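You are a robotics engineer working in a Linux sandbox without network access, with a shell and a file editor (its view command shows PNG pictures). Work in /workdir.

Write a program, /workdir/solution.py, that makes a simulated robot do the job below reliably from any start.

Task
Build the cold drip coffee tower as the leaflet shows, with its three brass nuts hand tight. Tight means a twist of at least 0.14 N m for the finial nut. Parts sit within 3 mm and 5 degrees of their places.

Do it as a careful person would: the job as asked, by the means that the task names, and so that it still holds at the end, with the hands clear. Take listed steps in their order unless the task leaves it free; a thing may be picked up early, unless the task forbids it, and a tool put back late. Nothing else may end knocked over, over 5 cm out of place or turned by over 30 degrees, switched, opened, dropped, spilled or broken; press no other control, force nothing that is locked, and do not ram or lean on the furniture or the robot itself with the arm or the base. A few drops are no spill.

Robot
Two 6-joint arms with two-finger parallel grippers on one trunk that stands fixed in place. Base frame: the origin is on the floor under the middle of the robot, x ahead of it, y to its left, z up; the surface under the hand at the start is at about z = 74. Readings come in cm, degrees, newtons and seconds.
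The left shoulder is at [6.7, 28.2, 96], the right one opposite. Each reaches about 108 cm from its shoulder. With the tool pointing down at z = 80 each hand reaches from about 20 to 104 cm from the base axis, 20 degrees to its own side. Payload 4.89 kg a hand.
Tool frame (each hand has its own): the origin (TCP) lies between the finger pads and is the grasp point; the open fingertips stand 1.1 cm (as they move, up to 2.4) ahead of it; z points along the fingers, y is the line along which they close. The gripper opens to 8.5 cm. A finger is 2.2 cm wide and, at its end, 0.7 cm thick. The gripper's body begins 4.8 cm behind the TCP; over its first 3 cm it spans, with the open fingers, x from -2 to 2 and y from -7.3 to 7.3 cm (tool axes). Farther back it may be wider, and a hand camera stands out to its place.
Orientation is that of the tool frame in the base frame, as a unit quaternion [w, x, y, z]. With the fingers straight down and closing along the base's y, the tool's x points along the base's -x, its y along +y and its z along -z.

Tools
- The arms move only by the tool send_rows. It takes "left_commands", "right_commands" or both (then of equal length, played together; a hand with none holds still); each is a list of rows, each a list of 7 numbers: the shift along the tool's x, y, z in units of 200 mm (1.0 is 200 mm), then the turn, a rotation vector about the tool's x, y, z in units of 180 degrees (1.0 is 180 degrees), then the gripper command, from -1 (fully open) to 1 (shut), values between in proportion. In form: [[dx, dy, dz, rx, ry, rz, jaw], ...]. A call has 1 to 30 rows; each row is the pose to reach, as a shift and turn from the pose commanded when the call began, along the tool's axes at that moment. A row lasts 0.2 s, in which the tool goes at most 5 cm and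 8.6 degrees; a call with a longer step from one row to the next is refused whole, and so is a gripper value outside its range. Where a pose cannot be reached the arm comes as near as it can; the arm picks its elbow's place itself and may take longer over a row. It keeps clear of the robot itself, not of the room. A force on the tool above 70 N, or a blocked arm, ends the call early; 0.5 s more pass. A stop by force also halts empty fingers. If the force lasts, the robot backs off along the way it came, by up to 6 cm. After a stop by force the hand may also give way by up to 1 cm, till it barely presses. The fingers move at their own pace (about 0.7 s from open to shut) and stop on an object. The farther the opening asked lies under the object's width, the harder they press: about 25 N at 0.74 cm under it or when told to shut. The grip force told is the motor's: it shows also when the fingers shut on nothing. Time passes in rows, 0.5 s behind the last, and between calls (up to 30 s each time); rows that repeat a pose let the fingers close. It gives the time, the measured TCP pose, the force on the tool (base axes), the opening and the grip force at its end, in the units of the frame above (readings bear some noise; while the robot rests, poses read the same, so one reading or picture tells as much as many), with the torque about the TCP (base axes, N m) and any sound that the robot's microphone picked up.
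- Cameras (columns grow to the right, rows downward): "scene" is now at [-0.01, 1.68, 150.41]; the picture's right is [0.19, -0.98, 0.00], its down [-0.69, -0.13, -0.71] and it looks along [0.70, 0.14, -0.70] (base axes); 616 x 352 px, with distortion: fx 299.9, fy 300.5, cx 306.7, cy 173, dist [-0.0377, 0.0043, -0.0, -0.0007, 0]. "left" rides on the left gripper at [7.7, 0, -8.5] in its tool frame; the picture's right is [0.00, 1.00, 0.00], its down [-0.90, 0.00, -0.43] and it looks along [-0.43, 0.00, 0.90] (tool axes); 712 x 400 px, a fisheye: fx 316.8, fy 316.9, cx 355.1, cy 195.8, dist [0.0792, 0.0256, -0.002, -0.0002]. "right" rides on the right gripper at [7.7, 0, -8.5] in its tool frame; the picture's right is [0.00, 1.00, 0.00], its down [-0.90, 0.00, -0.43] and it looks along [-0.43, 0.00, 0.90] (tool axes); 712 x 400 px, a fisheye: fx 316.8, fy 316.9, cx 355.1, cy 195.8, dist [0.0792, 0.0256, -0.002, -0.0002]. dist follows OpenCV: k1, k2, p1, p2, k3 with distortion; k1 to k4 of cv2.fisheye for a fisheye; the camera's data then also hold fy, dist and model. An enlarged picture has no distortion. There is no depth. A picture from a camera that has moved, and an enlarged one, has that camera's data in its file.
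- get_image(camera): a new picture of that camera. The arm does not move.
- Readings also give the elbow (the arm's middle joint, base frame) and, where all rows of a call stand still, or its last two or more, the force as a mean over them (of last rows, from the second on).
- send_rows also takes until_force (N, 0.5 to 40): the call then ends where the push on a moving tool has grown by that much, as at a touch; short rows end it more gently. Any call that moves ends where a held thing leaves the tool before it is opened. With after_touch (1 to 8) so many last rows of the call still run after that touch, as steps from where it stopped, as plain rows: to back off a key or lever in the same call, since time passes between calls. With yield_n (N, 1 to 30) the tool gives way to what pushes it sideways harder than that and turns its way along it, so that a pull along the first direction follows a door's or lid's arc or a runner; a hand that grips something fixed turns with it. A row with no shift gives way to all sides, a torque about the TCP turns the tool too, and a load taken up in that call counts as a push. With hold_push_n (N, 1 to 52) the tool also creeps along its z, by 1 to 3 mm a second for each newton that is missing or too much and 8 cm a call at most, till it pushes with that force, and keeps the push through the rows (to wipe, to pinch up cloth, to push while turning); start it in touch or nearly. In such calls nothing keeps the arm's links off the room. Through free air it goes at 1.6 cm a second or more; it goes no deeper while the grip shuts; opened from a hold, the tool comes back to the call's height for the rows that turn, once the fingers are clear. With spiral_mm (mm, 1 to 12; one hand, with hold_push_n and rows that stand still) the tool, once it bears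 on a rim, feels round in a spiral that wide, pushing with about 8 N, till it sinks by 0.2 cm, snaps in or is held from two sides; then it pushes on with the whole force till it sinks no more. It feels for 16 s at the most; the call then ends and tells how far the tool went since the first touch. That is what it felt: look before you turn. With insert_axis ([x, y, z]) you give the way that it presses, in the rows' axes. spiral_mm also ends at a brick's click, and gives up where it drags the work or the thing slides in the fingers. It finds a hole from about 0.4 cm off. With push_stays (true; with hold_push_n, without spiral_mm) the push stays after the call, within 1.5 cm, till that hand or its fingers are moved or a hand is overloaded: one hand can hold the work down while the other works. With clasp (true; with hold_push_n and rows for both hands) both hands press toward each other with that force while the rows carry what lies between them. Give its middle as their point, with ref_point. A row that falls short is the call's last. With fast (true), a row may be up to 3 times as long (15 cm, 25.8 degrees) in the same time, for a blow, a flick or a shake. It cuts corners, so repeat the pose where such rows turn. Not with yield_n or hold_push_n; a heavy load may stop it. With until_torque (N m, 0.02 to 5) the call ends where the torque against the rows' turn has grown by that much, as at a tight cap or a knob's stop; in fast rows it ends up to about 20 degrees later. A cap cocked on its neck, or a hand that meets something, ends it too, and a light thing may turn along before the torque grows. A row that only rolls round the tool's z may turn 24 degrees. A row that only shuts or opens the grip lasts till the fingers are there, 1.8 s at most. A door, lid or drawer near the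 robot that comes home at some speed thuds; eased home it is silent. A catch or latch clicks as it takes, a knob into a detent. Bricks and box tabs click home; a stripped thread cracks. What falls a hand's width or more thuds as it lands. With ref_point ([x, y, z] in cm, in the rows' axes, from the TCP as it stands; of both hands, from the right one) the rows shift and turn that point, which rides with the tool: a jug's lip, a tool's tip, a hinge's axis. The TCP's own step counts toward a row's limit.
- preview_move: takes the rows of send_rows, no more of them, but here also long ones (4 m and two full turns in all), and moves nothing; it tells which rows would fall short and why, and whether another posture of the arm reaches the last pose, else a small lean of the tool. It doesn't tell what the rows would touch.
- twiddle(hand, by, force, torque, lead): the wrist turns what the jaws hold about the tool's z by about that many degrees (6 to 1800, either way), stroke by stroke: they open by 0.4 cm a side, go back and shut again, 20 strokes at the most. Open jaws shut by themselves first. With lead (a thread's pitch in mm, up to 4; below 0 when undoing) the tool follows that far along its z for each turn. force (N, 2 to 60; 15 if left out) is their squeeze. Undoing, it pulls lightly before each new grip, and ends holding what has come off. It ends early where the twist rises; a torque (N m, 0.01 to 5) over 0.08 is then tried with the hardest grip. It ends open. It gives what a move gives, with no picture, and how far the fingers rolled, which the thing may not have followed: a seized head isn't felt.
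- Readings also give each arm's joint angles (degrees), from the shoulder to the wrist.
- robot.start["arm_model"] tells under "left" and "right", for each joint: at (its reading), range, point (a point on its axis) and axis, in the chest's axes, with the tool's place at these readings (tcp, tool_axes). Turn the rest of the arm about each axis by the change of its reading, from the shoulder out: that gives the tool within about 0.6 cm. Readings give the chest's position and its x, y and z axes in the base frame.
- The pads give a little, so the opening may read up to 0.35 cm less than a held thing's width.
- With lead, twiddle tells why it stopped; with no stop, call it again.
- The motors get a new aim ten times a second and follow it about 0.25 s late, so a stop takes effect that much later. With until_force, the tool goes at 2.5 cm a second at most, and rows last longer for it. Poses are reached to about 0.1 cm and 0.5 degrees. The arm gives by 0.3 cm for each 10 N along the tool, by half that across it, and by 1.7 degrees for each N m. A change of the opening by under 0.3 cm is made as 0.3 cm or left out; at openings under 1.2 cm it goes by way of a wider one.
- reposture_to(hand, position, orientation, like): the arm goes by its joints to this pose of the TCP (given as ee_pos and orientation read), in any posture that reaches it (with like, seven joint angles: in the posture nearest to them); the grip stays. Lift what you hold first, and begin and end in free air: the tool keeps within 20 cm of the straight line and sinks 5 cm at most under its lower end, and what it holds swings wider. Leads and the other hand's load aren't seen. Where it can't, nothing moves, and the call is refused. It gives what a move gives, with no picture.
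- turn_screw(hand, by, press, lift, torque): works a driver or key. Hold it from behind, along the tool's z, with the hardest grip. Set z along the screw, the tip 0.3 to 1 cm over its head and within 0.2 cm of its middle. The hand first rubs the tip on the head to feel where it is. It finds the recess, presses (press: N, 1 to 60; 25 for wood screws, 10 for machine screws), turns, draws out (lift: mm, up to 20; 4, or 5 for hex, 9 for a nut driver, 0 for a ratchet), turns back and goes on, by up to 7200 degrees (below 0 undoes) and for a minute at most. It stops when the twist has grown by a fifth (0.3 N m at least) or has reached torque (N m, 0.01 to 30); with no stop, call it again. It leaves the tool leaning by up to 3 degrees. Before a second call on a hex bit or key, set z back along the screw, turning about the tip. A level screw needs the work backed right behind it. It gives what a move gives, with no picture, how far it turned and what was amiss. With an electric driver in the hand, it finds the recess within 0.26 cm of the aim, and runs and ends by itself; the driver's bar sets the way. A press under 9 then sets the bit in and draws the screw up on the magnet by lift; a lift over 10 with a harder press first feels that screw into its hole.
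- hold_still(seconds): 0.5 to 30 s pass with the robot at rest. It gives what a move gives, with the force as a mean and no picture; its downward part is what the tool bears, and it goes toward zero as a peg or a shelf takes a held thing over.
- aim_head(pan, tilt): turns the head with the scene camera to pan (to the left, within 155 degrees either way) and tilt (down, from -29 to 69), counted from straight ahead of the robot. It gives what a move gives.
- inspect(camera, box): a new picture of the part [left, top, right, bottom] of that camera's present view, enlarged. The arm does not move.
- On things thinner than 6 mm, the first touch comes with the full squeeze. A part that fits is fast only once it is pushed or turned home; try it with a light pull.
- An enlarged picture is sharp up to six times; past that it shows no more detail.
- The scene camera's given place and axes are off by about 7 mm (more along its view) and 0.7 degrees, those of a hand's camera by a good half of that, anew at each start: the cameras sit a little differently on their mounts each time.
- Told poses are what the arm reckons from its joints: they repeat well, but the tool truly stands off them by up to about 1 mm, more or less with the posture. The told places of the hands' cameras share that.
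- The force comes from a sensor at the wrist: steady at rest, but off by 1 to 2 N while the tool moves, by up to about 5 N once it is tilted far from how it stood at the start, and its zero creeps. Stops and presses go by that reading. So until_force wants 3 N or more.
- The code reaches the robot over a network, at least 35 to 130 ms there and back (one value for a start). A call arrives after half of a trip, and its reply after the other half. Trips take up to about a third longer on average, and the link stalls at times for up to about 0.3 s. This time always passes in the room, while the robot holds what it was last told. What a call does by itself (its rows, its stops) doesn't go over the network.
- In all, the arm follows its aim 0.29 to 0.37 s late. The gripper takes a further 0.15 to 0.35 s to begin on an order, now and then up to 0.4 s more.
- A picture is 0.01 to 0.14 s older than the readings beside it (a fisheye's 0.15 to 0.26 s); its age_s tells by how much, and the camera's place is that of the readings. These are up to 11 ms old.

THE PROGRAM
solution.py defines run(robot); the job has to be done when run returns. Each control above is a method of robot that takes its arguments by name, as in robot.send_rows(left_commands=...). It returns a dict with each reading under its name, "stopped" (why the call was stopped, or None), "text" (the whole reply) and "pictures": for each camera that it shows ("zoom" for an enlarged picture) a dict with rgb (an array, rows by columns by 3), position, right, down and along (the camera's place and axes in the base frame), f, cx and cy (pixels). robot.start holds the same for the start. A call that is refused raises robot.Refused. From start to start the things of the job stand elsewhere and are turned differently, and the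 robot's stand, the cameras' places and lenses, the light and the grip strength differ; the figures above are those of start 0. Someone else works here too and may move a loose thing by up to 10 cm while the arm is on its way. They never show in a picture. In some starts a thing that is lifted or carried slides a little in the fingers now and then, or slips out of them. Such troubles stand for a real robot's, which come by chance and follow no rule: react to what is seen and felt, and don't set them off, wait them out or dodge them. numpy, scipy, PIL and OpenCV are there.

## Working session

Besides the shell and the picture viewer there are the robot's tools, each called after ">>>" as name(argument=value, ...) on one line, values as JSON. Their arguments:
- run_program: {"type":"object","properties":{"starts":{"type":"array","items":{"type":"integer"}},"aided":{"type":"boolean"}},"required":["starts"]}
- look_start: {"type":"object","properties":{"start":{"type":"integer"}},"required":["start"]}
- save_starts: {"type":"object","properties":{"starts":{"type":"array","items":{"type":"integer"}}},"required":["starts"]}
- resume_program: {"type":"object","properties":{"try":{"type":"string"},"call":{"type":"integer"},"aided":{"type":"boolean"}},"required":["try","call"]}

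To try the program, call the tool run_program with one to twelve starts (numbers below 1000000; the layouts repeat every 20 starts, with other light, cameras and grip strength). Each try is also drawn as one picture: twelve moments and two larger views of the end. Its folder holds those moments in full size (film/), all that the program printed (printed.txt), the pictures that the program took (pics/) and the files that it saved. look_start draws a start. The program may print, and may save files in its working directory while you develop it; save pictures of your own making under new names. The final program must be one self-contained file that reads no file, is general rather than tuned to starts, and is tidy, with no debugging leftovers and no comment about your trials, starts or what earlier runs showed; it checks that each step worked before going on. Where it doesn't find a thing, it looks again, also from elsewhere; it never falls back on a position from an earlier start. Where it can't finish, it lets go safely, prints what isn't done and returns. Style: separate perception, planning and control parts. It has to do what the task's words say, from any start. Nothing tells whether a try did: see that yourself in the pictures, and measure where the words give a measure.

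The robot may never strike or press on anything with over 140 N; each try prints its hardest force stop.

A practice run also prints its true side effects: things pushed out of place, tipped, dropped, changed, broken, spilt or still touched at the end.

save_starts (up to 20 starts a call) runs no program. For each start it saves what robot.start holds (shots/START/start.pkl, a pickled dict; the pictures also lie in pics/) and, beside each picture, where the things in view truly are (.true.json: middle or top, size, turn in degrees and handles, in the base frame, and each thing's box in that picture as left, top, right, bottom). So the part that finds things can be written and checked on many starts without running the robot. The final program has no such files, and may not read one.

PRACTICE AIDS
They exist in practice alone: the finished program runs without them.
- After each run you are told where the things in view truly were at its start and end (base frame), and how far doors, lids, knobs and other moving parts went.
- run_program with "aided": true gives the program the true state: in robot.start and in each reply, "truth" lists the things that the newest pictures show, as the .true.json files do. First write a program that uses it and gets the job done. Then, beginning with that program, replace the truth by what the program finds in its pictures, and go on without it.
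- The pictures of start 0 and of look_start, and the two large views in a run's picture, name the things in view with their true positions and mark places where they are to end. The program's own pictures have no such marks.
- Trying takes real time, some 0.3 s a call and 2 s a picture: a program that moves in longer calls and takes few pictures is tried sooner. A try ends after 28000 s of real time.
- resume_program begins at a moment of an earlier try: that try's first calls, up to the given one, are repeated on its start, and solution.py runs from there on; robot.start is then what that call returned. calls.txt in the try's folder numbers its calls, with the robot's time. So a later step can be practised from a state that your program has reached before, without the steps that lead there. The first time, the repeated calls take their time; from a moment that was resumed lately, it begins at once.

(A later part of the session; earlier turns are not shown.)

```bash
cd /workdir && cat dev/src/30_find.py dev/src/40_arm.py dev/src/45_room.py
```

```text
LARGE_STOCK = ("foot", "rack", "shelf", "shelf")
SMALL_STOCK = ("carafe", "funnel", "filter holder", "filter disc", "barrel", "spreader", "nut", "nut", "nut",
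               "valve", "water glass", "lid")
REST_HEIGHT = 1.4
WORK_AREA = (np.array([52.0, -62.0]), np.array([124.0, 84.0]))
LEAST_SCORE = 0.13


def pose_grid(xs, ys, z=0.0):
    return (shifts(0, xs)[:, None] @ shifts(1, ys)) @ shift(z=z)


def in_batches(function, poses, size=4000):
    return np.concatenate([function(poses[k:k + size]) for k in range(0, len(poses), size)])


def summits(scores, width, least):
    """Where a map is highest within so many cells."""
    return (scores >= cv2.dilate(scores, np.ones((width, width)))) & (scores > least)


def alike(poses, pose):
    return (np.linalg.norm(place_of(poses) - place_of(pose), axis=-1) < 1.8) & (poses[..., :3, 0] @ pose[:3, 0] > 0.9)


def guesses(view, kind, area):
    """The likeliest standing poses of a kind of thing in an area of the table, by one picture."""
    shape, overhead, angular = SHAPES[kind], np.array([0.0, 0.0, 45.0]), kind in ANGULAR
    edges, faces = thinned(seen_edges(shape, overhead), 90 if angular else 48), seen_faces(shape, overhead, 20)
    grid = pose_grid(*(np.arange(low, high, 0.6 if angular else 0.3) for low, high in zip(*area)),
                     TABLE_Z + (REST_HEIGHT - 0.3 if kind == "shelf" else 0))
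    view = view.at_scale(5 if angular else 10, np.r_[view.eye[:2], TABLE_Z])
    worth = sample(view.clear, view.pixels(place_of(grid))) > 0.5
    if angular and worth.any():
        colour = np.zeros(worth.shape, np.float32)
        colours = in_batches(lambda poses: view.colour_match(faces, poses)[0],
                             combined(grid[worth], turns(2, np.arange(0, 360, 45))))
        colour[worth] = colours.reshape(-1, 8).max(1)
        worth &= cv2.dilate(summits(colour, 13, 0.25).astype(np.uint8), np.ones((11, 11))) > 0
    if not worth.any():
        return []
    poses = combined(grid[worth], turns(2, np.arange(0, 360, 5 if angular else 360)))
    scores = in_batches(lambda poses: view.match(edges, faces, poses)[0], poses)
    found = []
    while len(found) < (10 if angular else 6) and scores.max() > 0.07:
        best = poses[scores.argmax()]
        found.append(Thing(kind, best, scores.max()))
        scores[alike(poses, best)] = 0
    return found


def rating(view, kind, poses, screens=()):
    """How well a kind of thing fits a picture at each of some near poses, and the share in view."""
    back = inverse(poses[len(poses) // 2])
    eye = carry(back, view.eye[None])[0]
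    edges = thinned(seen_edges(SHAPES[kind], eye, [carry(back, screen) for screen in screens]), 160)
    if len(edges) < 10:
        return np.zeros((2, len(poses)))
    return np.array(view.match(edges, seen_faces(SHAPES[kind], eye, 40), poses))


def weighed(views, kind, pose, slack):
    """The best pose near a guess by every picture that shows it, each allowed to be off by the slack."""
    offsets, yaws = np.arange(-7, 8) * 0.14, (-4, -2, 0, 2, 4) if kind in ANGULAR else (0,)
    poses = pose @ combined(shifts(0, offsets), shifts(1, offsets), turns(2, yaws))
    width = 2 * round(slack / 0.14) + 1
    scores, weights = np.zeros(len(poses)), 0.1
    for view in views:
        if view.shows(carry(pose, thinned(SHAPES[kind].faces, 20)[:, :3])).mean() > 0.4:
            score, in_view = rating(view.at_scale(10, place_of(pose)), kind, poses)
            slackened = cv2.dilate(score.reshape(len(offsets), len(offsets), -1), np.ones((width, width)))
            scores += in_view.mean() ** 2 * (0.8 * slackened.ravel() + 0.2 * score)
            weights += in_view.mean() ** 2
    return Thing(kind, poses[scores.argmax()], scores.max() / weights)


def sightings(views, kind, area=WORK_AREA, slack=0.14):
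    """Every place in an area of the table where a kind of thing may stand, best first."""
    kept = []
    for guess in sorted((g for view in views for g in guesses(view, kind, area)), key=lambda g: -g.score):
        if len(kept) < 16 and not any(alike(guess.pose, other.pose) for other in kept):
            kept.append(guess)
    if kind == "shelf":
        found = [leaning(views, weighed(views, kind, guess.pose, 0.5)) for guess in kept]
    else:
        found = [weighed(views, kind, guess.pose, slack) for guess in kept]
    return sorted((thing for thing in found if thing.score > LEAST_SCORE), key=lambda thing: -thing.score)


def leaning(views, shelf):
    """A shelf with its height and tilt fitted too: it may lie on a rest, off it or half on it."""
    views = [view for view in views if view.shows(shelf.outline()).mean() > 0.5]
    if shelf.score < 0.2 or not views:
        return shelf
    values, _ = adjust(lambda values: [(view, SHAPES["shelf"], shelf.pose @ step(values), ()) for view in views],
                       [0.6, 0.6, 0.8, 6, 6, 3], (0.9, 0.7, 0.5, 0.35, 0.25))
    pose = shelf.pose @ step(values)
    scores = [rating(view.at_scale(10, place_of(pose)), "shelf", pose[None])[0, 0] for view in views]
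    return Thing("shelf", pose, float(np.mean(scores)))


def overlap(first, second):
    """Whether two things would have to stand in one another."""
    return min(first.gaps(second.outline(), level=True).min(), second.gaps(first.outline(), level=True).min(),
               first.gaps(place_of(second.pose)[None], level=True)[0]) < -0.8


def large_things(views):
    """The foot, the rack and the shelves, as far as the pictures show them."""
    found = []
    for kind in dict.fromkeys(LARGE_STOCK):
        for thing in sightings(views, kind):
            wanted = sum(other.kind == kind for other in found) < LARGE_STOCK.count(kind)
            if wanted and not any(overlap(thing, other) for other in found):
                found.append(thing)
    return found


def small_things(views, kinds, known, area=WORK_AREA):
    """Shares out the likely places among so many round parts, clear of the known things."""
    places = []
    for thing in sorted((thing for kind in set(kinds) for thing in sightings(views, kind, area)),
                        key=lambda thing: -thing.score):
        if not any(overlap(thing, other) for other in known):
            place = next((place for place in places if overlap(next(iter(place.values())), thing)), None)
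            if place is None:
                places.append({thing.kind: thing})
            else:
                place.setdefault(thing.kind, thing)
    scores = np.array([[place[kind].score if kind in place else 0 for place in places] for kind in kinds])
    return [places[j][kinds[i]] for i, j in zip(*linear_sum_assignment(-scores)) if scores[i, j]]


def columns_on(rack):
    return [Thing(kind, rack.pose @ seat) for kind, seat in RACK_SEATS]


class TableMap:
    """Where the table top is, and where low clutter such as the shelves' rests lies on it."""

    CELL = 0.4

    def __init__(self, views, things):
        self.points = place_of(pose_grid(*(np.arange(a, b, self.CELL) for a, b in zip(*WORK_AREA)), TABLE_Z))
        plain, wooden, other = sum(self.votes(view, things) for view in views)
        bare = cv2.morphologyEx((plain > wooden + other).astype(np.uint8), cv2.MORPH_OPEN, np.ones((5, 5)))
        _, labels, stats, _ = cv2.connectedComponentsWithStats(bare)
        wide = np.isin(labels, 1 + np.flatnonzero(stats[1:, cv2.CC_STAT_AREA] > 1500))
        self.top = cv2.fillConvexPoly(np.zeros_like(bare), cv2.convexHull(cv2.findNonZero(wide.astype(np.uint8))), 1)
        self.inside = self.distances(self.top == 0)
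        self.clutter = cv2.morphologyEx(((wooden > plain) & (self.inside > 0.8)).astype(np.uint8),
                                        cv2.MORPH_OPEN, np.ones((2, 2))) > 0
        self.from_clutter = self.distances(self.clutter)

    def votes(self, view, things):
        open_view = view.clear.copy()
        for thing in things:
            hull = cv2.convexHull(view.pixels(thing.outline(300)).astype(np.int32))
            cv2.fillConvexPoly(open_view, hull, 0)
            cv2.polylines(open_view, [hull], True, 0, round(view.scale_at(place_of(thing.pose))))
        pixels = view.pixels(self.points)
        light, red, blue = np.moveaxis(sample(view.tones, pixels), -1, 0)
        plain, wooden = (light > -0.7) & (np.abs(red) < 0.07) & (np.abs(blue) < 0.1), red - blue > 0.25
        return np.array([plain, wooden, ~plain & ~wooden]) * (sample(open_view, pixels) > 0.5).astype(int)

    def distances(self, cells):
        return np.minimum(cv2.distanceTransform((~cells).astype(np.uint8), cv2.DIST_L2, 5), 999) * self.CELL

    def add_clutter(self, thing):
        """Counts the place of a shelf as taken by the rest that it hid."""
        self.clutter |= thing.gaps(self.points, level=True) < -0.5
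        self.from_clutter = self.distances(self.clutter)

    def read(self, values, points):
        cells = np.rint((points[..., :2] - WORK_AREA[0]) / self.CELL).astype(int)
        return values[np.clip(cells[..., 0], 0, len(values) - 1), np.clip(cells[..., 1], 0, values.shape[1] - 1)]


# ======================================================================================
# Planning
# ======================================================================================

class Arm:
    """One arm with its elbow up. Its angles are heading, lean, elbow, wrist pitch, swing and roll."""

    UPPER, FORE, OFFSET, WRIST, HAND = 42.5, 39.2, 13.33, 10.0, 24.2
    LOW = np.array([-75, -40, 9, -100, -65, -172])
    HIGH = np.array([75, 105, 150, 60, 65, 172])

    def __init__(self, start, hand):
        self.inward = -1 if hand == "left" else 1
        shoulder = np.array(start["arm_model"][hand]["point"][0]) @ np.array(start["chest axes"])
        self.base = shift(*(shoulder + start["chest position"]))

    def angles(self, tools):
        """The angles for tool poses; NaN where a pose is out of reach."""
        wrist = place_of(tools) - self.HAND * tools[..., :3, 2] - place_of(self.base)
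        with np.errstate(invalid="ignore"):
            out = np.sqrt(wrist[..., 0] ** 2 + wrist[..., 1] ** 2 - self.OFFSET ** 2)
            heading = np.arctan2(wrist[..., 1], wrist[..., 0]) - np.arctan2(self.inward * self.OFFSET, out)
            local = turns(2, -np.degrees(heading)) @ tools
            pitch = np.arctan2(-local[..., 0, 2], -local[..., 2, 2])
            swing = np.arcsin(np.clip(local[..., 1, 2], -1, 1))
            roll = np.arctan2(-local[..., 1, 0], local[..., 1, 1])
            x, z = out - self.WRIST * np.cos(pitch), wrist[..., 2] + self.WRIST * np.sin(pitch)
            elbow = np.arccos((x * x + z * z - self.UPPER ** 2 - self.FORE ** 2) / (2 * self.UPPER * self.FORE))
            lean = np.arctan2(x, z) - np.arctan2(self.FORE * np.sin(elbow), self.UPPER + self.FORE * np.cos(elbow))
        return np.degrees(np.stack([heading, lean, elbow, pitch, swing, roll], -1))

    def allows(self, angles):
        return ((angles >= self.LOW) & (angles <= self.HIGH)).all(-1)

    def joints(self, angles):
        """The places of the elbow and of the wrist's three joints."""
        heading, lean, elbow, pitch = np.moveaxis(np.radians(angles[..., :4]), -1, 0)
        zero = np.zeros_like(heading)
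        first = self.UPPER * np.stack([np.sin(lean), zero, np.cos(lean)], -1)
        second = first + self.FORE * np.stack([np.sin(lean + elbow), zero, np.cos(lean + elbow)], -1)
        third = second + [0, self.inward * self.OFFSET, 0]
        fourth = third + self.WRIST * np.stack([np.cos(pitch), zero, -np.sin(pitch)], -1)
        return carry(self.base @ turns(2, angles[..., 0]), np.stack([first, second, third, fourth], -2))

    def tools(self, angles):
        poses = (turns(2, angles[..., 0]) @ turns(1, angles[..., 3]) @ turns(0, angles[..., 4])
                 @ turns(2, angles[..., 5]) @ pointing_down())
        poses[..., :3, 3] = self.joints(angles)[..., 3, :] + self.HAND * poses[..., :3, 2]
        return poses

    def reaches(self, tools):
        return self.allows(self.angles(tools))

    def link_spheres(self, angles):
        """Spheres (x, y, z, radius) that fill the forearm and the wrist."""
        elbow, first, second, third = np.moveaxis(self.joints(angles), -2, 0)
        points = [elbow + (first - elbow) * share for share in (0.2, 0.4, 0.55, 0.7, 0.85, 1)]
        points = np.stack(points + [(first + second) / 2, second, third], -2)
        radii = np.broadcast_to([4.6, 4.6, 4.6, 4.6, 4.6, 5.8, 4.6, 5.8, 5.8], points.shape[:-1])
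        return np.concatenate([points, radii[..., None]], -1)

    def raised(self, tool, z):
        """The tool lifted to a height, and drawn toward the shoulder as far as that takes."""
        inward = np.r_[unit((place_of(self.base) - place_of(tool))[:2]), 0]
        poses = np.array([shift(*(pull * inward + UP * max(0, z - tool[2, 3]))) @ tool for pull in range(30)])
        return poses[np.argmax(self.reaches(poses))]


HOMES = {"left": shift(45, 50, 110) @ pointing_down(), "right": shift(45, -50, 110) @ pointing_down()}


class Room:
    """All that an arm has to keep clear of."""

    def __init__(self, arms, things, table):
        self.arms, self.things, self.table = arms, things, table
        # Behind the farthest parts stands the leaflet; that side counts as a slope.
        self.ys = np.arange(-80.0, 100.0)
        self.back = np.full(len(self.ys), 98.0)
        for thing in things:
            x, y, _ = thing.outline().T
            aside = np.maximum(np.maximum(y.min() - self.ys, self.ys - y.max()) - 6, 0)
            self.back = np.maximum(self.back, x.max() + 2.5 - aside)

    def of_kind(self, kind, built_in=False):
        return [thing for thing in self.things if thing.kind == kind and thing.built_in == built_in]

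    def loose_parts(self):
        return [thing for thing in self.things if not thing.built_in and thing.kind not in ("foot", "rack")]

    def imagined(self, without=(), added=()):
        room = copy.copy(self)
        room.things = [thing for thing in self.things if thing not in without] + list(added)
        return room

    def gaps(self, hand, tools, opening, carried=None, target=None):
        """The free room round each sphere of an arm, its hand and the points that it carries."""
        arm, other = self.arms[hand], HANDS[hand == "left"]
        local = hand_spheres(opening)
        if carried is not None:
            local = np.r_[local, np.c_[carried, np.full(len(carried), 0.1)]]
        links = arm.link_spheres(arm.angles(tools))
        points = np.concatenate([carry(tools, local[:, :3]), links[..., :3]], -2)
        radii = np.r_[local[:, 3], links.reshape(-1, *links.shape[-2:])[0, :, 3]]
        x, y, z = np.moveaxis(points - UP * TABLE_Z, -1, 0)
        gaps = np.minimum(z, 0.87 * (np.interp(y, self.ys, self.back) + 0.55 * z - x))
        gaps = np.minimum(gaps, np.hypot(self.table.read(self.table.from_clutter, points),
                                         np.maximum(z - REST_HEIGHT, 0)))
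        for *centre, radius in self.arms[other].link_spheres(self.arms[other].angles(HOMES[other]))[3:]:
            gaps = np.minimum(gaps, np.linalg.norm(points - centre, axis=-1) - radius - 4)
        for thing in self.things:
            off = np.linalg.norm(points[..., :2] - thing.pose[:2, 3], axis=-1) - radius_of(thing.kind)
            near = np.maximum(off, points[..., 2] - thing.pose[2, 3] - height_of(thing.kind)) < radii + 4
            if near.any():
                doubt = 0 if thing.built_in or thing is target else 0.3
                gaps[near] = np.minimum(gaps[near], thing.gaps(points[near]) - doubt)
        return gaps - radii

    def effort(self, hand, tools, opening, target=None):
        """A cost for each row of tool poses; infinite if one is out of reach or touches something."""
        angles = self.arms[hand].angles(tools)
        possible = self.arms[hand].allows(angles).all(-1)
        costs = np.full(possible.shape, np.inf)
        if possible.any():
            gaps = self.gaps(hand, tools[possible], opening, target=target).min(1)
            heading, _, elbow, _, swing, roll = np.moveaxis(np.abs(angles[possible]).max(1), -1, 0)
            strain = (heading / 60) ** 2 + (swing / 45) ** 2 + (roll / 170) ** 2
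            strain += np.maximum(35 - angles[possible][..., 2].min(1), 0) / 10
            tight = (np.maximum(1.6 - gaps, 0) ** 2).sum(1) * 0.4
            costs[possible] = np.where(gaps.min(1) > 0.08, strain + tight, np.inf)
        return costs

    def route(self, hand, start, goal, opening, carried=None):
        """Tool poses that lead from start to goal over all that is in the way, or None."""
        arm, best, best_spare = self.arms[hand], None, -np.inf
        hanging = np.r_[hand_spheres(opening)[:, :3], np.zeros((0, 3)) if carried is None else carried]
        depths = [pose[2, 3] - carry(pose, hanging)[:, 2].min() for pose in (start, goal)]
        for height in [0] * (apart(start, goal) < 6) + [11, 18, 25, 32, 39, 46]:
            over = [arm.raised(pose, TABLE_Z + height + depth) for pose, depth in zip((start, goal), depths)]
            corners = arm.angles(np.array([start, *over, goal]))
            if np.isnan(corners).any():
                continue
            tools = arm.tools(np.concatenate([np.linspace(a, b, int(np.abs(a - b).max() / 1.5) + 2)
                                              for a, b in zip(corners, corners[1:])]))
            gaps = self.gaps(hand, tools, opening, carried)
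            way = np.r_[0, np.cumsum(np.linalg.norm(np.diff(place_of(tools), axis=0), axis=1))][:, None]
            wanted = np.minimum(np.minimum(0.7 * gaps[0] + 0.1 * way, 0.7 * gaps[-1] + 0.1 * (way[-1] - way)), 2.5)
            spare = (gaps - wanted).min()
            if spare > -0.1:
                return tools
            if gaps.min() > 0.05 and spare > best_spare:
                best, best_spare = tools, spare
        return best
```

```bash
cd /workdir && cat dev/src/50_grasp.py dev/src/55_tow.py dev/src/58_steps.py
```

```text
# For each kind: its width between the pads, the height of the fingertips on it, the greatest pitch.
GRIPS = {
    "carafe": (5.2, 5.9, 52), "funnel": (5.4, 0.6, 45), "filter holder": (6.0, 1.65, 52),
    "filter disc": (1.2, 0.65, 45), "barrel": (5.2, 2.8, 52), "spreader": (5.4, 0.7, 45), "nut": (2.2, 0.35, 45),
    "valve": (4.5, 2.0, 52), "water glass": (5.9, 5.5, 52), "lid": (1.6, 1.6, 45),
    "long column": (2.0, 8.0, 30), "studded column": (2.0, 6.2, 30),
}
PITCHES = (0, 15, -15, 30, -30, 38, -38, 45, -45, 52, -52)
SPARE_OPENING, RELEASE_OPENING = 1.4, 0.9


@dataclass
class Grasp:
    """The tool's pose in a part's frame, and what goes with it."""
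    tool: np.ndarray
    width: float
    pitch: float
    back_off: float


@dataclass
class Move:
    """How a hand takes a thing to a seat. The spin is a turn of the thing that doesn't show."""
    thing: Thing
    hand: str
    grasp: Grasp
    spin: np.ndarray
    seat: np.ndarray
    cost: float


def pinch(frame, width, low, pitch, top):
    """A grasp across the frame's y, with the fingertips at the height low."""
    sine, cosine = abs(math.sin(math.radians(pitch))), math.cos(math.radians(pitch))
    tool = shift(z=low + 0.5 + 0.6 * (sine + cosine)) @ pointing_down(0, pitch) @ shift(z=1.1 - finger_reach(width))
    return Grasp(frame @ tool, width, pitch, max(7.0, top - low + 3))


def grasps_of(kind):
    if kind == "shelf":
        # One finger goes into the bore and the other outside an edge.
        return [pinch(turn(z=yaw) @ shift(y=(edge + 1.75) / 2) @ turn(z=flip), edge - 1.75, 0.2, pitch, 8)
                for yaw, edge in ((0, 8.05), (90, 7.2), (180, 4.95), (270, 7.2))
                for flip in (0, 180) for pitch in (0, 10, -10, 20, -20)]
    width, low, steepest = GRIPS[kind]
    return [pinch(np.eye(4), width, low, pitch, height_of(kind)) for pitch in PITCHES if abs(pitch) <= steepest]


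def spins_of(kind):
    return turns(2, np.arange(0, 360, 360 if kind == "shelf" else 90 if kind in ANGULAR else 10))


def first_lift(kind):
    """How far a thing has to go straight up: columns stand on pegs."""
    return 2.5 if kind.endswith("column") else 1.2


def hover_height(kind, depth=0.0):
    """How high over its seat a part is looked at, with the fingers clear of it afterwards."""
    low = GRIPS[kind][1] if kind in GRIPS else 0
    return max(depth + 4.0, height_of(kind) - low + 1.5)


def pick_efforts(room, hand, thing, grasp, spins):
    tools = thing.pose @ spins @ grasp.tool
    way_in = tools[:, None] @ shifts(2, -grasp.back_off * np.array([0, 0.12, 0.3, 0.6, 1]))
    lifted = shift(z=first_lift(thing.kind)) @ tools[:, None]
    return room.effort(hand, np.concatenate([way_in, lifted], 1), grasp.width + SPARE_OPENING, target=thing)


def place_efforts(room, way, seats, hover):
    way_in = shifts(2, hover * np.array([0, 0.15, 0.4, 0.7, 1])) @ (seats @ way.grasp.tool)[:, None]
    return room.imagined([way.thing]).effort(way.hand, way_in, way.grasp.width + RELEASE_OPENING)


def ways_to_pick(room, thing, pitches=(-90, 90)):
    """For each hand and grasp that can take a thing, the best spin. The seat is left open."""
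    spins = spins_of(thing.kind)
    for grasp, hand in itertools.product(grasps_of(thing.kind), HANDS):
        if pitches[0] <= grasp.pitch <= pitches[1]:
            costs = pick_efforts(room, hand, thing, grasp, spins) + abs(grasp.pitch) / 10 + (grasp.pitch > 30) * 3
            if np.isfinite(costs.min()):
                yield Move(thing, hand, grasp, spins[costs.argmin()], None, costs.min())


def can_pick(room, thing, pitches=(-90, 90)):
    return next(ways_to_pick(room, thing, pitches), None) is not None


def cheapest(moves):
    return min((move for move in moves if move and np.isfinite(move.cost)), key=lambda move: move.cost, default=None)


def completed(room, way, seat, hover):
    """A way to pick, with the best spin for setting the thing on a seat."""
    seats = seat @ spins_of(way.thing.kind)
    costs = way.cost + place_efforts(room, way, seats, hover)
    return replace(way, seat=seats[costs.argmin()], cost=costs.min())


def fitting_move(room, thing, seat, hover):
    """A move into the tower: nuts need an upright tool, and the camera has to see the seat."""
    ways = ways_to_pick(room, thing, (0, 0) if thing.kind == "nut" else (-15, 30))
    return cheapest(completed(room, way, seat, hover) for way in ways)


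def free_spots(room, thing, keep_off=()):
    """Places where a thing can stand on the bare table, the handiest first."""
    table, radius = room.table, radius_of(thing.kind)
    points = table.points[::6, ::6].reshape(-1, 3)
    gaps = np.minimum(table.read(table.inside, points) - 1, table.read(table.from_clutter, points))
    for other in room.things:
        if other is not thing:
            gaps = np.minimum(gaps, other.gaps(points, level=True) - (3 if other.kind == "foot" else 0))
    for pose in keep_off:
        gaps = np.minimum(gaps, np.linalg.norm(points - place_of(pose), axis=1) - radius_of("foot"))
    reach = np.array([np.linalg.norm((points - place_of(arm.base))[:, :2], axis=1) for arm in room.arms.values()])
    costs = (np.maximum(radius + 7 - gaps, 0) + np.maximum(reach.min(0) - 84, 0) + 0.15 * np.maximum(reach.max(0) - 88, 0)
             + 0.04 * np.linalg.norm(points - place_of(thing.pose), axis=1))
    order = [k for k in np.argsort(costs) if gaps[k] > radius + 1.5 and points[k, 0] + radius < 97]
    spots = []
    for k in order:
        if len(spots) < 30 and all(np.linalg.norm(points[k] - spot) > 4 for spot in spots):
            spots.append(points[k])
    return [shift(*spot) for spot in spots]


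def is_handy(room, thing):
    return can_pick(room, thing, (0, 0))


def parking_move(room, thing, useful=is_handy, keep_off=()):
    """A move to a free spot where useful(room, thing) holds afterwards, or None."""
    ways = sorted(ways_to_pick(room, thing), key=lambda way: way.cost)[:10]
    for spot in free_spots(room, thing, keep_off) if ways else ():
        for yaw in range(0, 360, 45 if thing.kind in ANGULAR else 360):
            move = cheapest(completed(room, way, spot @ turn(z=yaw), hover_height(thing.kind)) for way in ways)
            if move:
                parked = Thing(thing.kind, move.seat)
                if useful(room.imagined([thing], [parked]), parked):
                    return move
    return None


def barring(room, way):
    """The loose parts that keep the arm from picking in this way."""
    others = [part for part in room.loose_parts() if part is not way.thing]
    return [part for part in others if np.isinf(
        pick_efforts(room.imagined(others, [part]), way.hand, way.thing, way.grasp, way.spin[None])[0])]


def freeing_move(room, thing, useful=is_handy, keep_off=()):
    """A move that parks a thing or, where the arm can't get at it, one of the parts in the way."""
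    move = parking_move(room, thing, useful, keep_off)
    if move:
        return move
    ways = ways_to_pick(room.imagined([part for part in room.loose_parts() if part is not thing]), thing)
    for way in sorted(ways, key=lambda way: len(barring(room, way)) + 0.1 * way.cost):
        for part in barring(room, way):
            move = parking_move(room, part, lambda then, parked: is_handy(then, parked)
                                and parked not in barring(then, way), keep_off)
            if move:
                return move
    return None


NUT_HOVER_Z = 107.5
TOW_STEP = 0.5


@dataclass
class Tow:
    """The foot is drawn by one of its pegs; path holds its poses on the way."""
    post: np.ndarray
    path: np.ndarray
    in_the_way: list


def trailing(foot, post, headings, count):
    """The poses of the foot as a peg is drawn straight along each heading: it trails behind the peg."""
    ways = np.c_[np.cos(np.radians(headings)), np.sin(np.radians(headings))]
    pegs, yaws, path = np.tile((foot @ post)[:2, 3], (len(ways), 1)), np.full(len(ways), yaw_of(foot)), []
    lever = place_of(post) - place_of(FOOT_MIDDLE)
    for _ in range(count):
        poses = shifts(0, pegs[:, 0]) @ shifts(1, pegs[:, 1]) @ shift(z=foot[2, 3]) @ turns(2, yaws)
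        path.append(poses @ inverse(post))
        arms = poses[:, :2, :3] @ lever
        swing = (arms[:, 0] * ways[:, 1] - arms[:, 1] * ways[:, 0]) / (9.0 ** 2 + lever @ lever)
        pegs, yaws = pegs + TOW_STEP * ways, yaws + np.degrees(swing) * TOW_STEP
    return np.stack(path, 1)


def site_faults(room, feet):
    """For poses of the foot: the least elbow bend that a nut leaves, and how far off the farther arm is."""
    tools = np.zeros(feet.shape[:-2] + (3, 4, 4)) + pointing_down()
    tools[..., :3, 3] = carry(feet, place_of(np.array(POSTS))) * (1, 1, 0) + UP * NUT_HOVER_Z
    bends = np.max([np.nan_to_num(arm.angles(tools)[..., 2]) for arm in room.arms.values()], 0).min(-1)
    reach = [np.linalg.norm((place_of(feet) - place_of(arm.base))[..., :2], axis=-1) for arm in room.arms.values()]
    return bends, np.max(reach, 0)


def peg_moves(room, foot, post, heading):
    """The hands and grasps that can hold a peg, best first; across the pull the pads hold it best."""
    moves, spins, peg = [], post @ spins_of("foot"), 1.0
    for hand, pitch in itertools.product(HANDS, (0, 15, -15, 30, -30, 45, -45)):
        grasp = pinch(np.eye(4), peg, 2.25, pitch, 8)
        costs = pick_efforts(room, hand, foot, grasp, spins) + abs(pitch) / 10
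        costs += 2 * np.abs((foot.pose @ spins)[:, :2, 0] @ heading)
        moves += [Move(foot, hand, grasp, spin, None, cost) for spin, cost in zip(spins, costs) if np.isfinite(cost)]
    return sorted(moves, key=lambda move: move.cost)


def plan_tow(room, foot):
    """The best straight pull that brings the tower's top within reach, or None if none is needed."""
    bend, reach = site_faults(room, foot.pose)
    if bend > 20 and reach < 88:
        return None
    rim = carry(FOOT_MIDDLE, np.array([(8 * a, 7.3 * b, 0) for a in np.linspace(-1, 1, 7)
                                       for b in np.linspace(-1, 1, 7) if max(abs(a), abs(b)) == 1]))
    best, best_cost = None, np.inf
    for post in POSTS:
        headings = np.arange(100, 261, 5)
        paths = trailing(foot.pose, post, headings, 90)
        points = carry(paths, rim)
        fixed = room.table.read(room.table.from_clutter, points).min(-1)
        small = {}
        for thing in room.things:
            if thing.kind in SMALL_STOCK:
                gaps = Thing("foot", np.eye(4)).gaps(place_of(inverse(paths) @ thing.pose), level=True)
                small[thing] = np.minimum.accumulate(gaps - radius_of(thing.kind), 1) < min(1.5, 0.7 * (gaps[0, 0] - radius_of(thing.kind)))
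            elif thing is not foot:
                fixed = np.minimum(fixed, thing.gaps(points, level=True).min(-1))
        lengths = np.arange(paths.shape[1]) * TOW_STEP
        allowed = fixed >= np.minimum(0.7 * fixed[0, 0] + 0.04 * lengths, 2)
        allowed &= room.table.read(room.table.inside, points).min(-1) > 1.5
        bends, reaches = site_faults(room, paths)
        lever = (foot.pose @ post - foot.pose @ FOOT_MIDDLE)[:2, 3]
        leading = np.c_[np.cos(np.radians(headings)), np.sin(np.radians(headings))] @ unit(lever)
        costs = (0.15 * lengths + 1.5 * sum(small.values()) + 0.5 * np.maximum(32 - bends, 0) + 30 * (bends < 22)
                 + 0.5 * np.maximum(reaches - 82, 0) + 0.6 * np.maximum(5 - fixed, 0) + 2 * (1 - leading[:, None]))
        costs[~np.logical_and.accumulate(allowed, 1) | (lengths < 1)] = np.inf
        row, end = np.unravel_index(costs.argmin(), costs.shape)
        if costs[row, end] < best_cost and peg_moves(room, foot, post, unit(lever)):
            best_cost = costs[row, end]
            best = Tow(post, paths[row, :end + 1], [thing for thing in small if small[thing][row, end]])
    if bend > 20 and (best is None or len(best.path) < 6):
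        return None
    if best is None:
        raise Mishap("there is no free way to draw the foot nearer")
    return best


@dataclass
class Stage:
    """A part, the kind of part that it goes onto, its pose on that, and how deep the two engage."""
    kind: str
    base: str
    offset: np.ndarray
    depth: float

    @property
    def hover(self):
        return hover_height(self.kind, self.depth)


LEAFLET = [
    Stage("carafe", "foot", shift(z=2), 0.5),
    Stage("funnel", "carafe", shift(z=7.08), 0.9),
    *[Stage("long column", "foot", post @ shift(z=2), 1.5) for post in POSTS],
    Stage("shelf", "foot", shift(z=13.8), 2.7),
    Stage("filter holder", "shelf", shift(z=-0.3), 1.5),
    Stage("filter disc", "filter holder", shift(z=1.9), 1.2),
    Stage("barrel", "filter holder", shift(z=2.3), 0.8),
    Stage("spreader", "barrel", shift(z=5.08), 0.7),
    *[Stage("studded column", "shelf", post @ shift(z=1.2), 1.5) for post in POSTS],
    Stage("shelf", "shelf", shift(z=11.2), 2.4),
    *[Stage("nut", "shelf", post @ shift(z=1.2), 1.2) for post in POSTS],
    Stage("valve", "shelf", shift(z=-0.2), 1.4),
    Stage("water glass", "valve", shift(z=1.8), 1.6),
    Stage("lid", "water glass", shift(z=8.2), 0.8),
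]


def base_of(room, stage):
    """The topmost part of the kind that a stage goes onto."""
    return max((thing for thing in room.things if thing.kind == stage.base and thing.built_in),
               key=lambda thing: thing.pose[2, 3])


def seat_of(room, stage):
    return level(base_of(room, stage).pose) @ stage.offset


def with_stages(room, stages):
    """The room as it will be once these stages stand."""
    for stage in stages:
        room = room.imagined(added=[Thing(stage.kind, seat_of(room, stage), built_in=True)])
    return room


def rescuing_move(room, stages):
    """A move that fetches a part which the next stage would put out of the arms' reach, or None."""
    bare = room.imagined(room.loose_parts())
    for part in room.loose_parts():
        if part.kind != stages[0].kind and not can_pick(with_stages(bare, stages[:1]).imagined(added=[part]), part):
            move = freeing_move(room, part, lambda then, parked: can_pick(
                with_stages(then, stages[:[stage.kind for stage in stages].index(parked.kind)]), parked, (0, 15)))
            if move:
                return move
    return None


def next_move(room, stages):
    """The next move for the stages that are left, and the stage that it fits (None if it only parks)."""
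    move = rescuing_move(room, stages)
    if move:
        return move, None
    now = list(itertools.takewhile(lambda stage: stage.kind == stages[0].kind, stages))
    parts = room.of_kind(stages[0].kind)
    fits = [(fitting_move(room, part, seat_of(room, stage), stage.hover), stage) for stage in now for part in parts]
    if any(move for move, _ in fits):
        return min((fit for fit in fits if fit[0]), key=lambda fit: fit[0].cost)
    seat, hover = seat_of(room, now[0]), now[0].hover
    for plan, part in itertools.product((parking_move, freeing_move), parts):
        move = plan(room, part, lambda then, parked: fitting_move(then, parked, seat, hover))
        if move:
            return move, None
    raise Mishap(f"no arm finds a way to fit the {stages[0].kind}")
```

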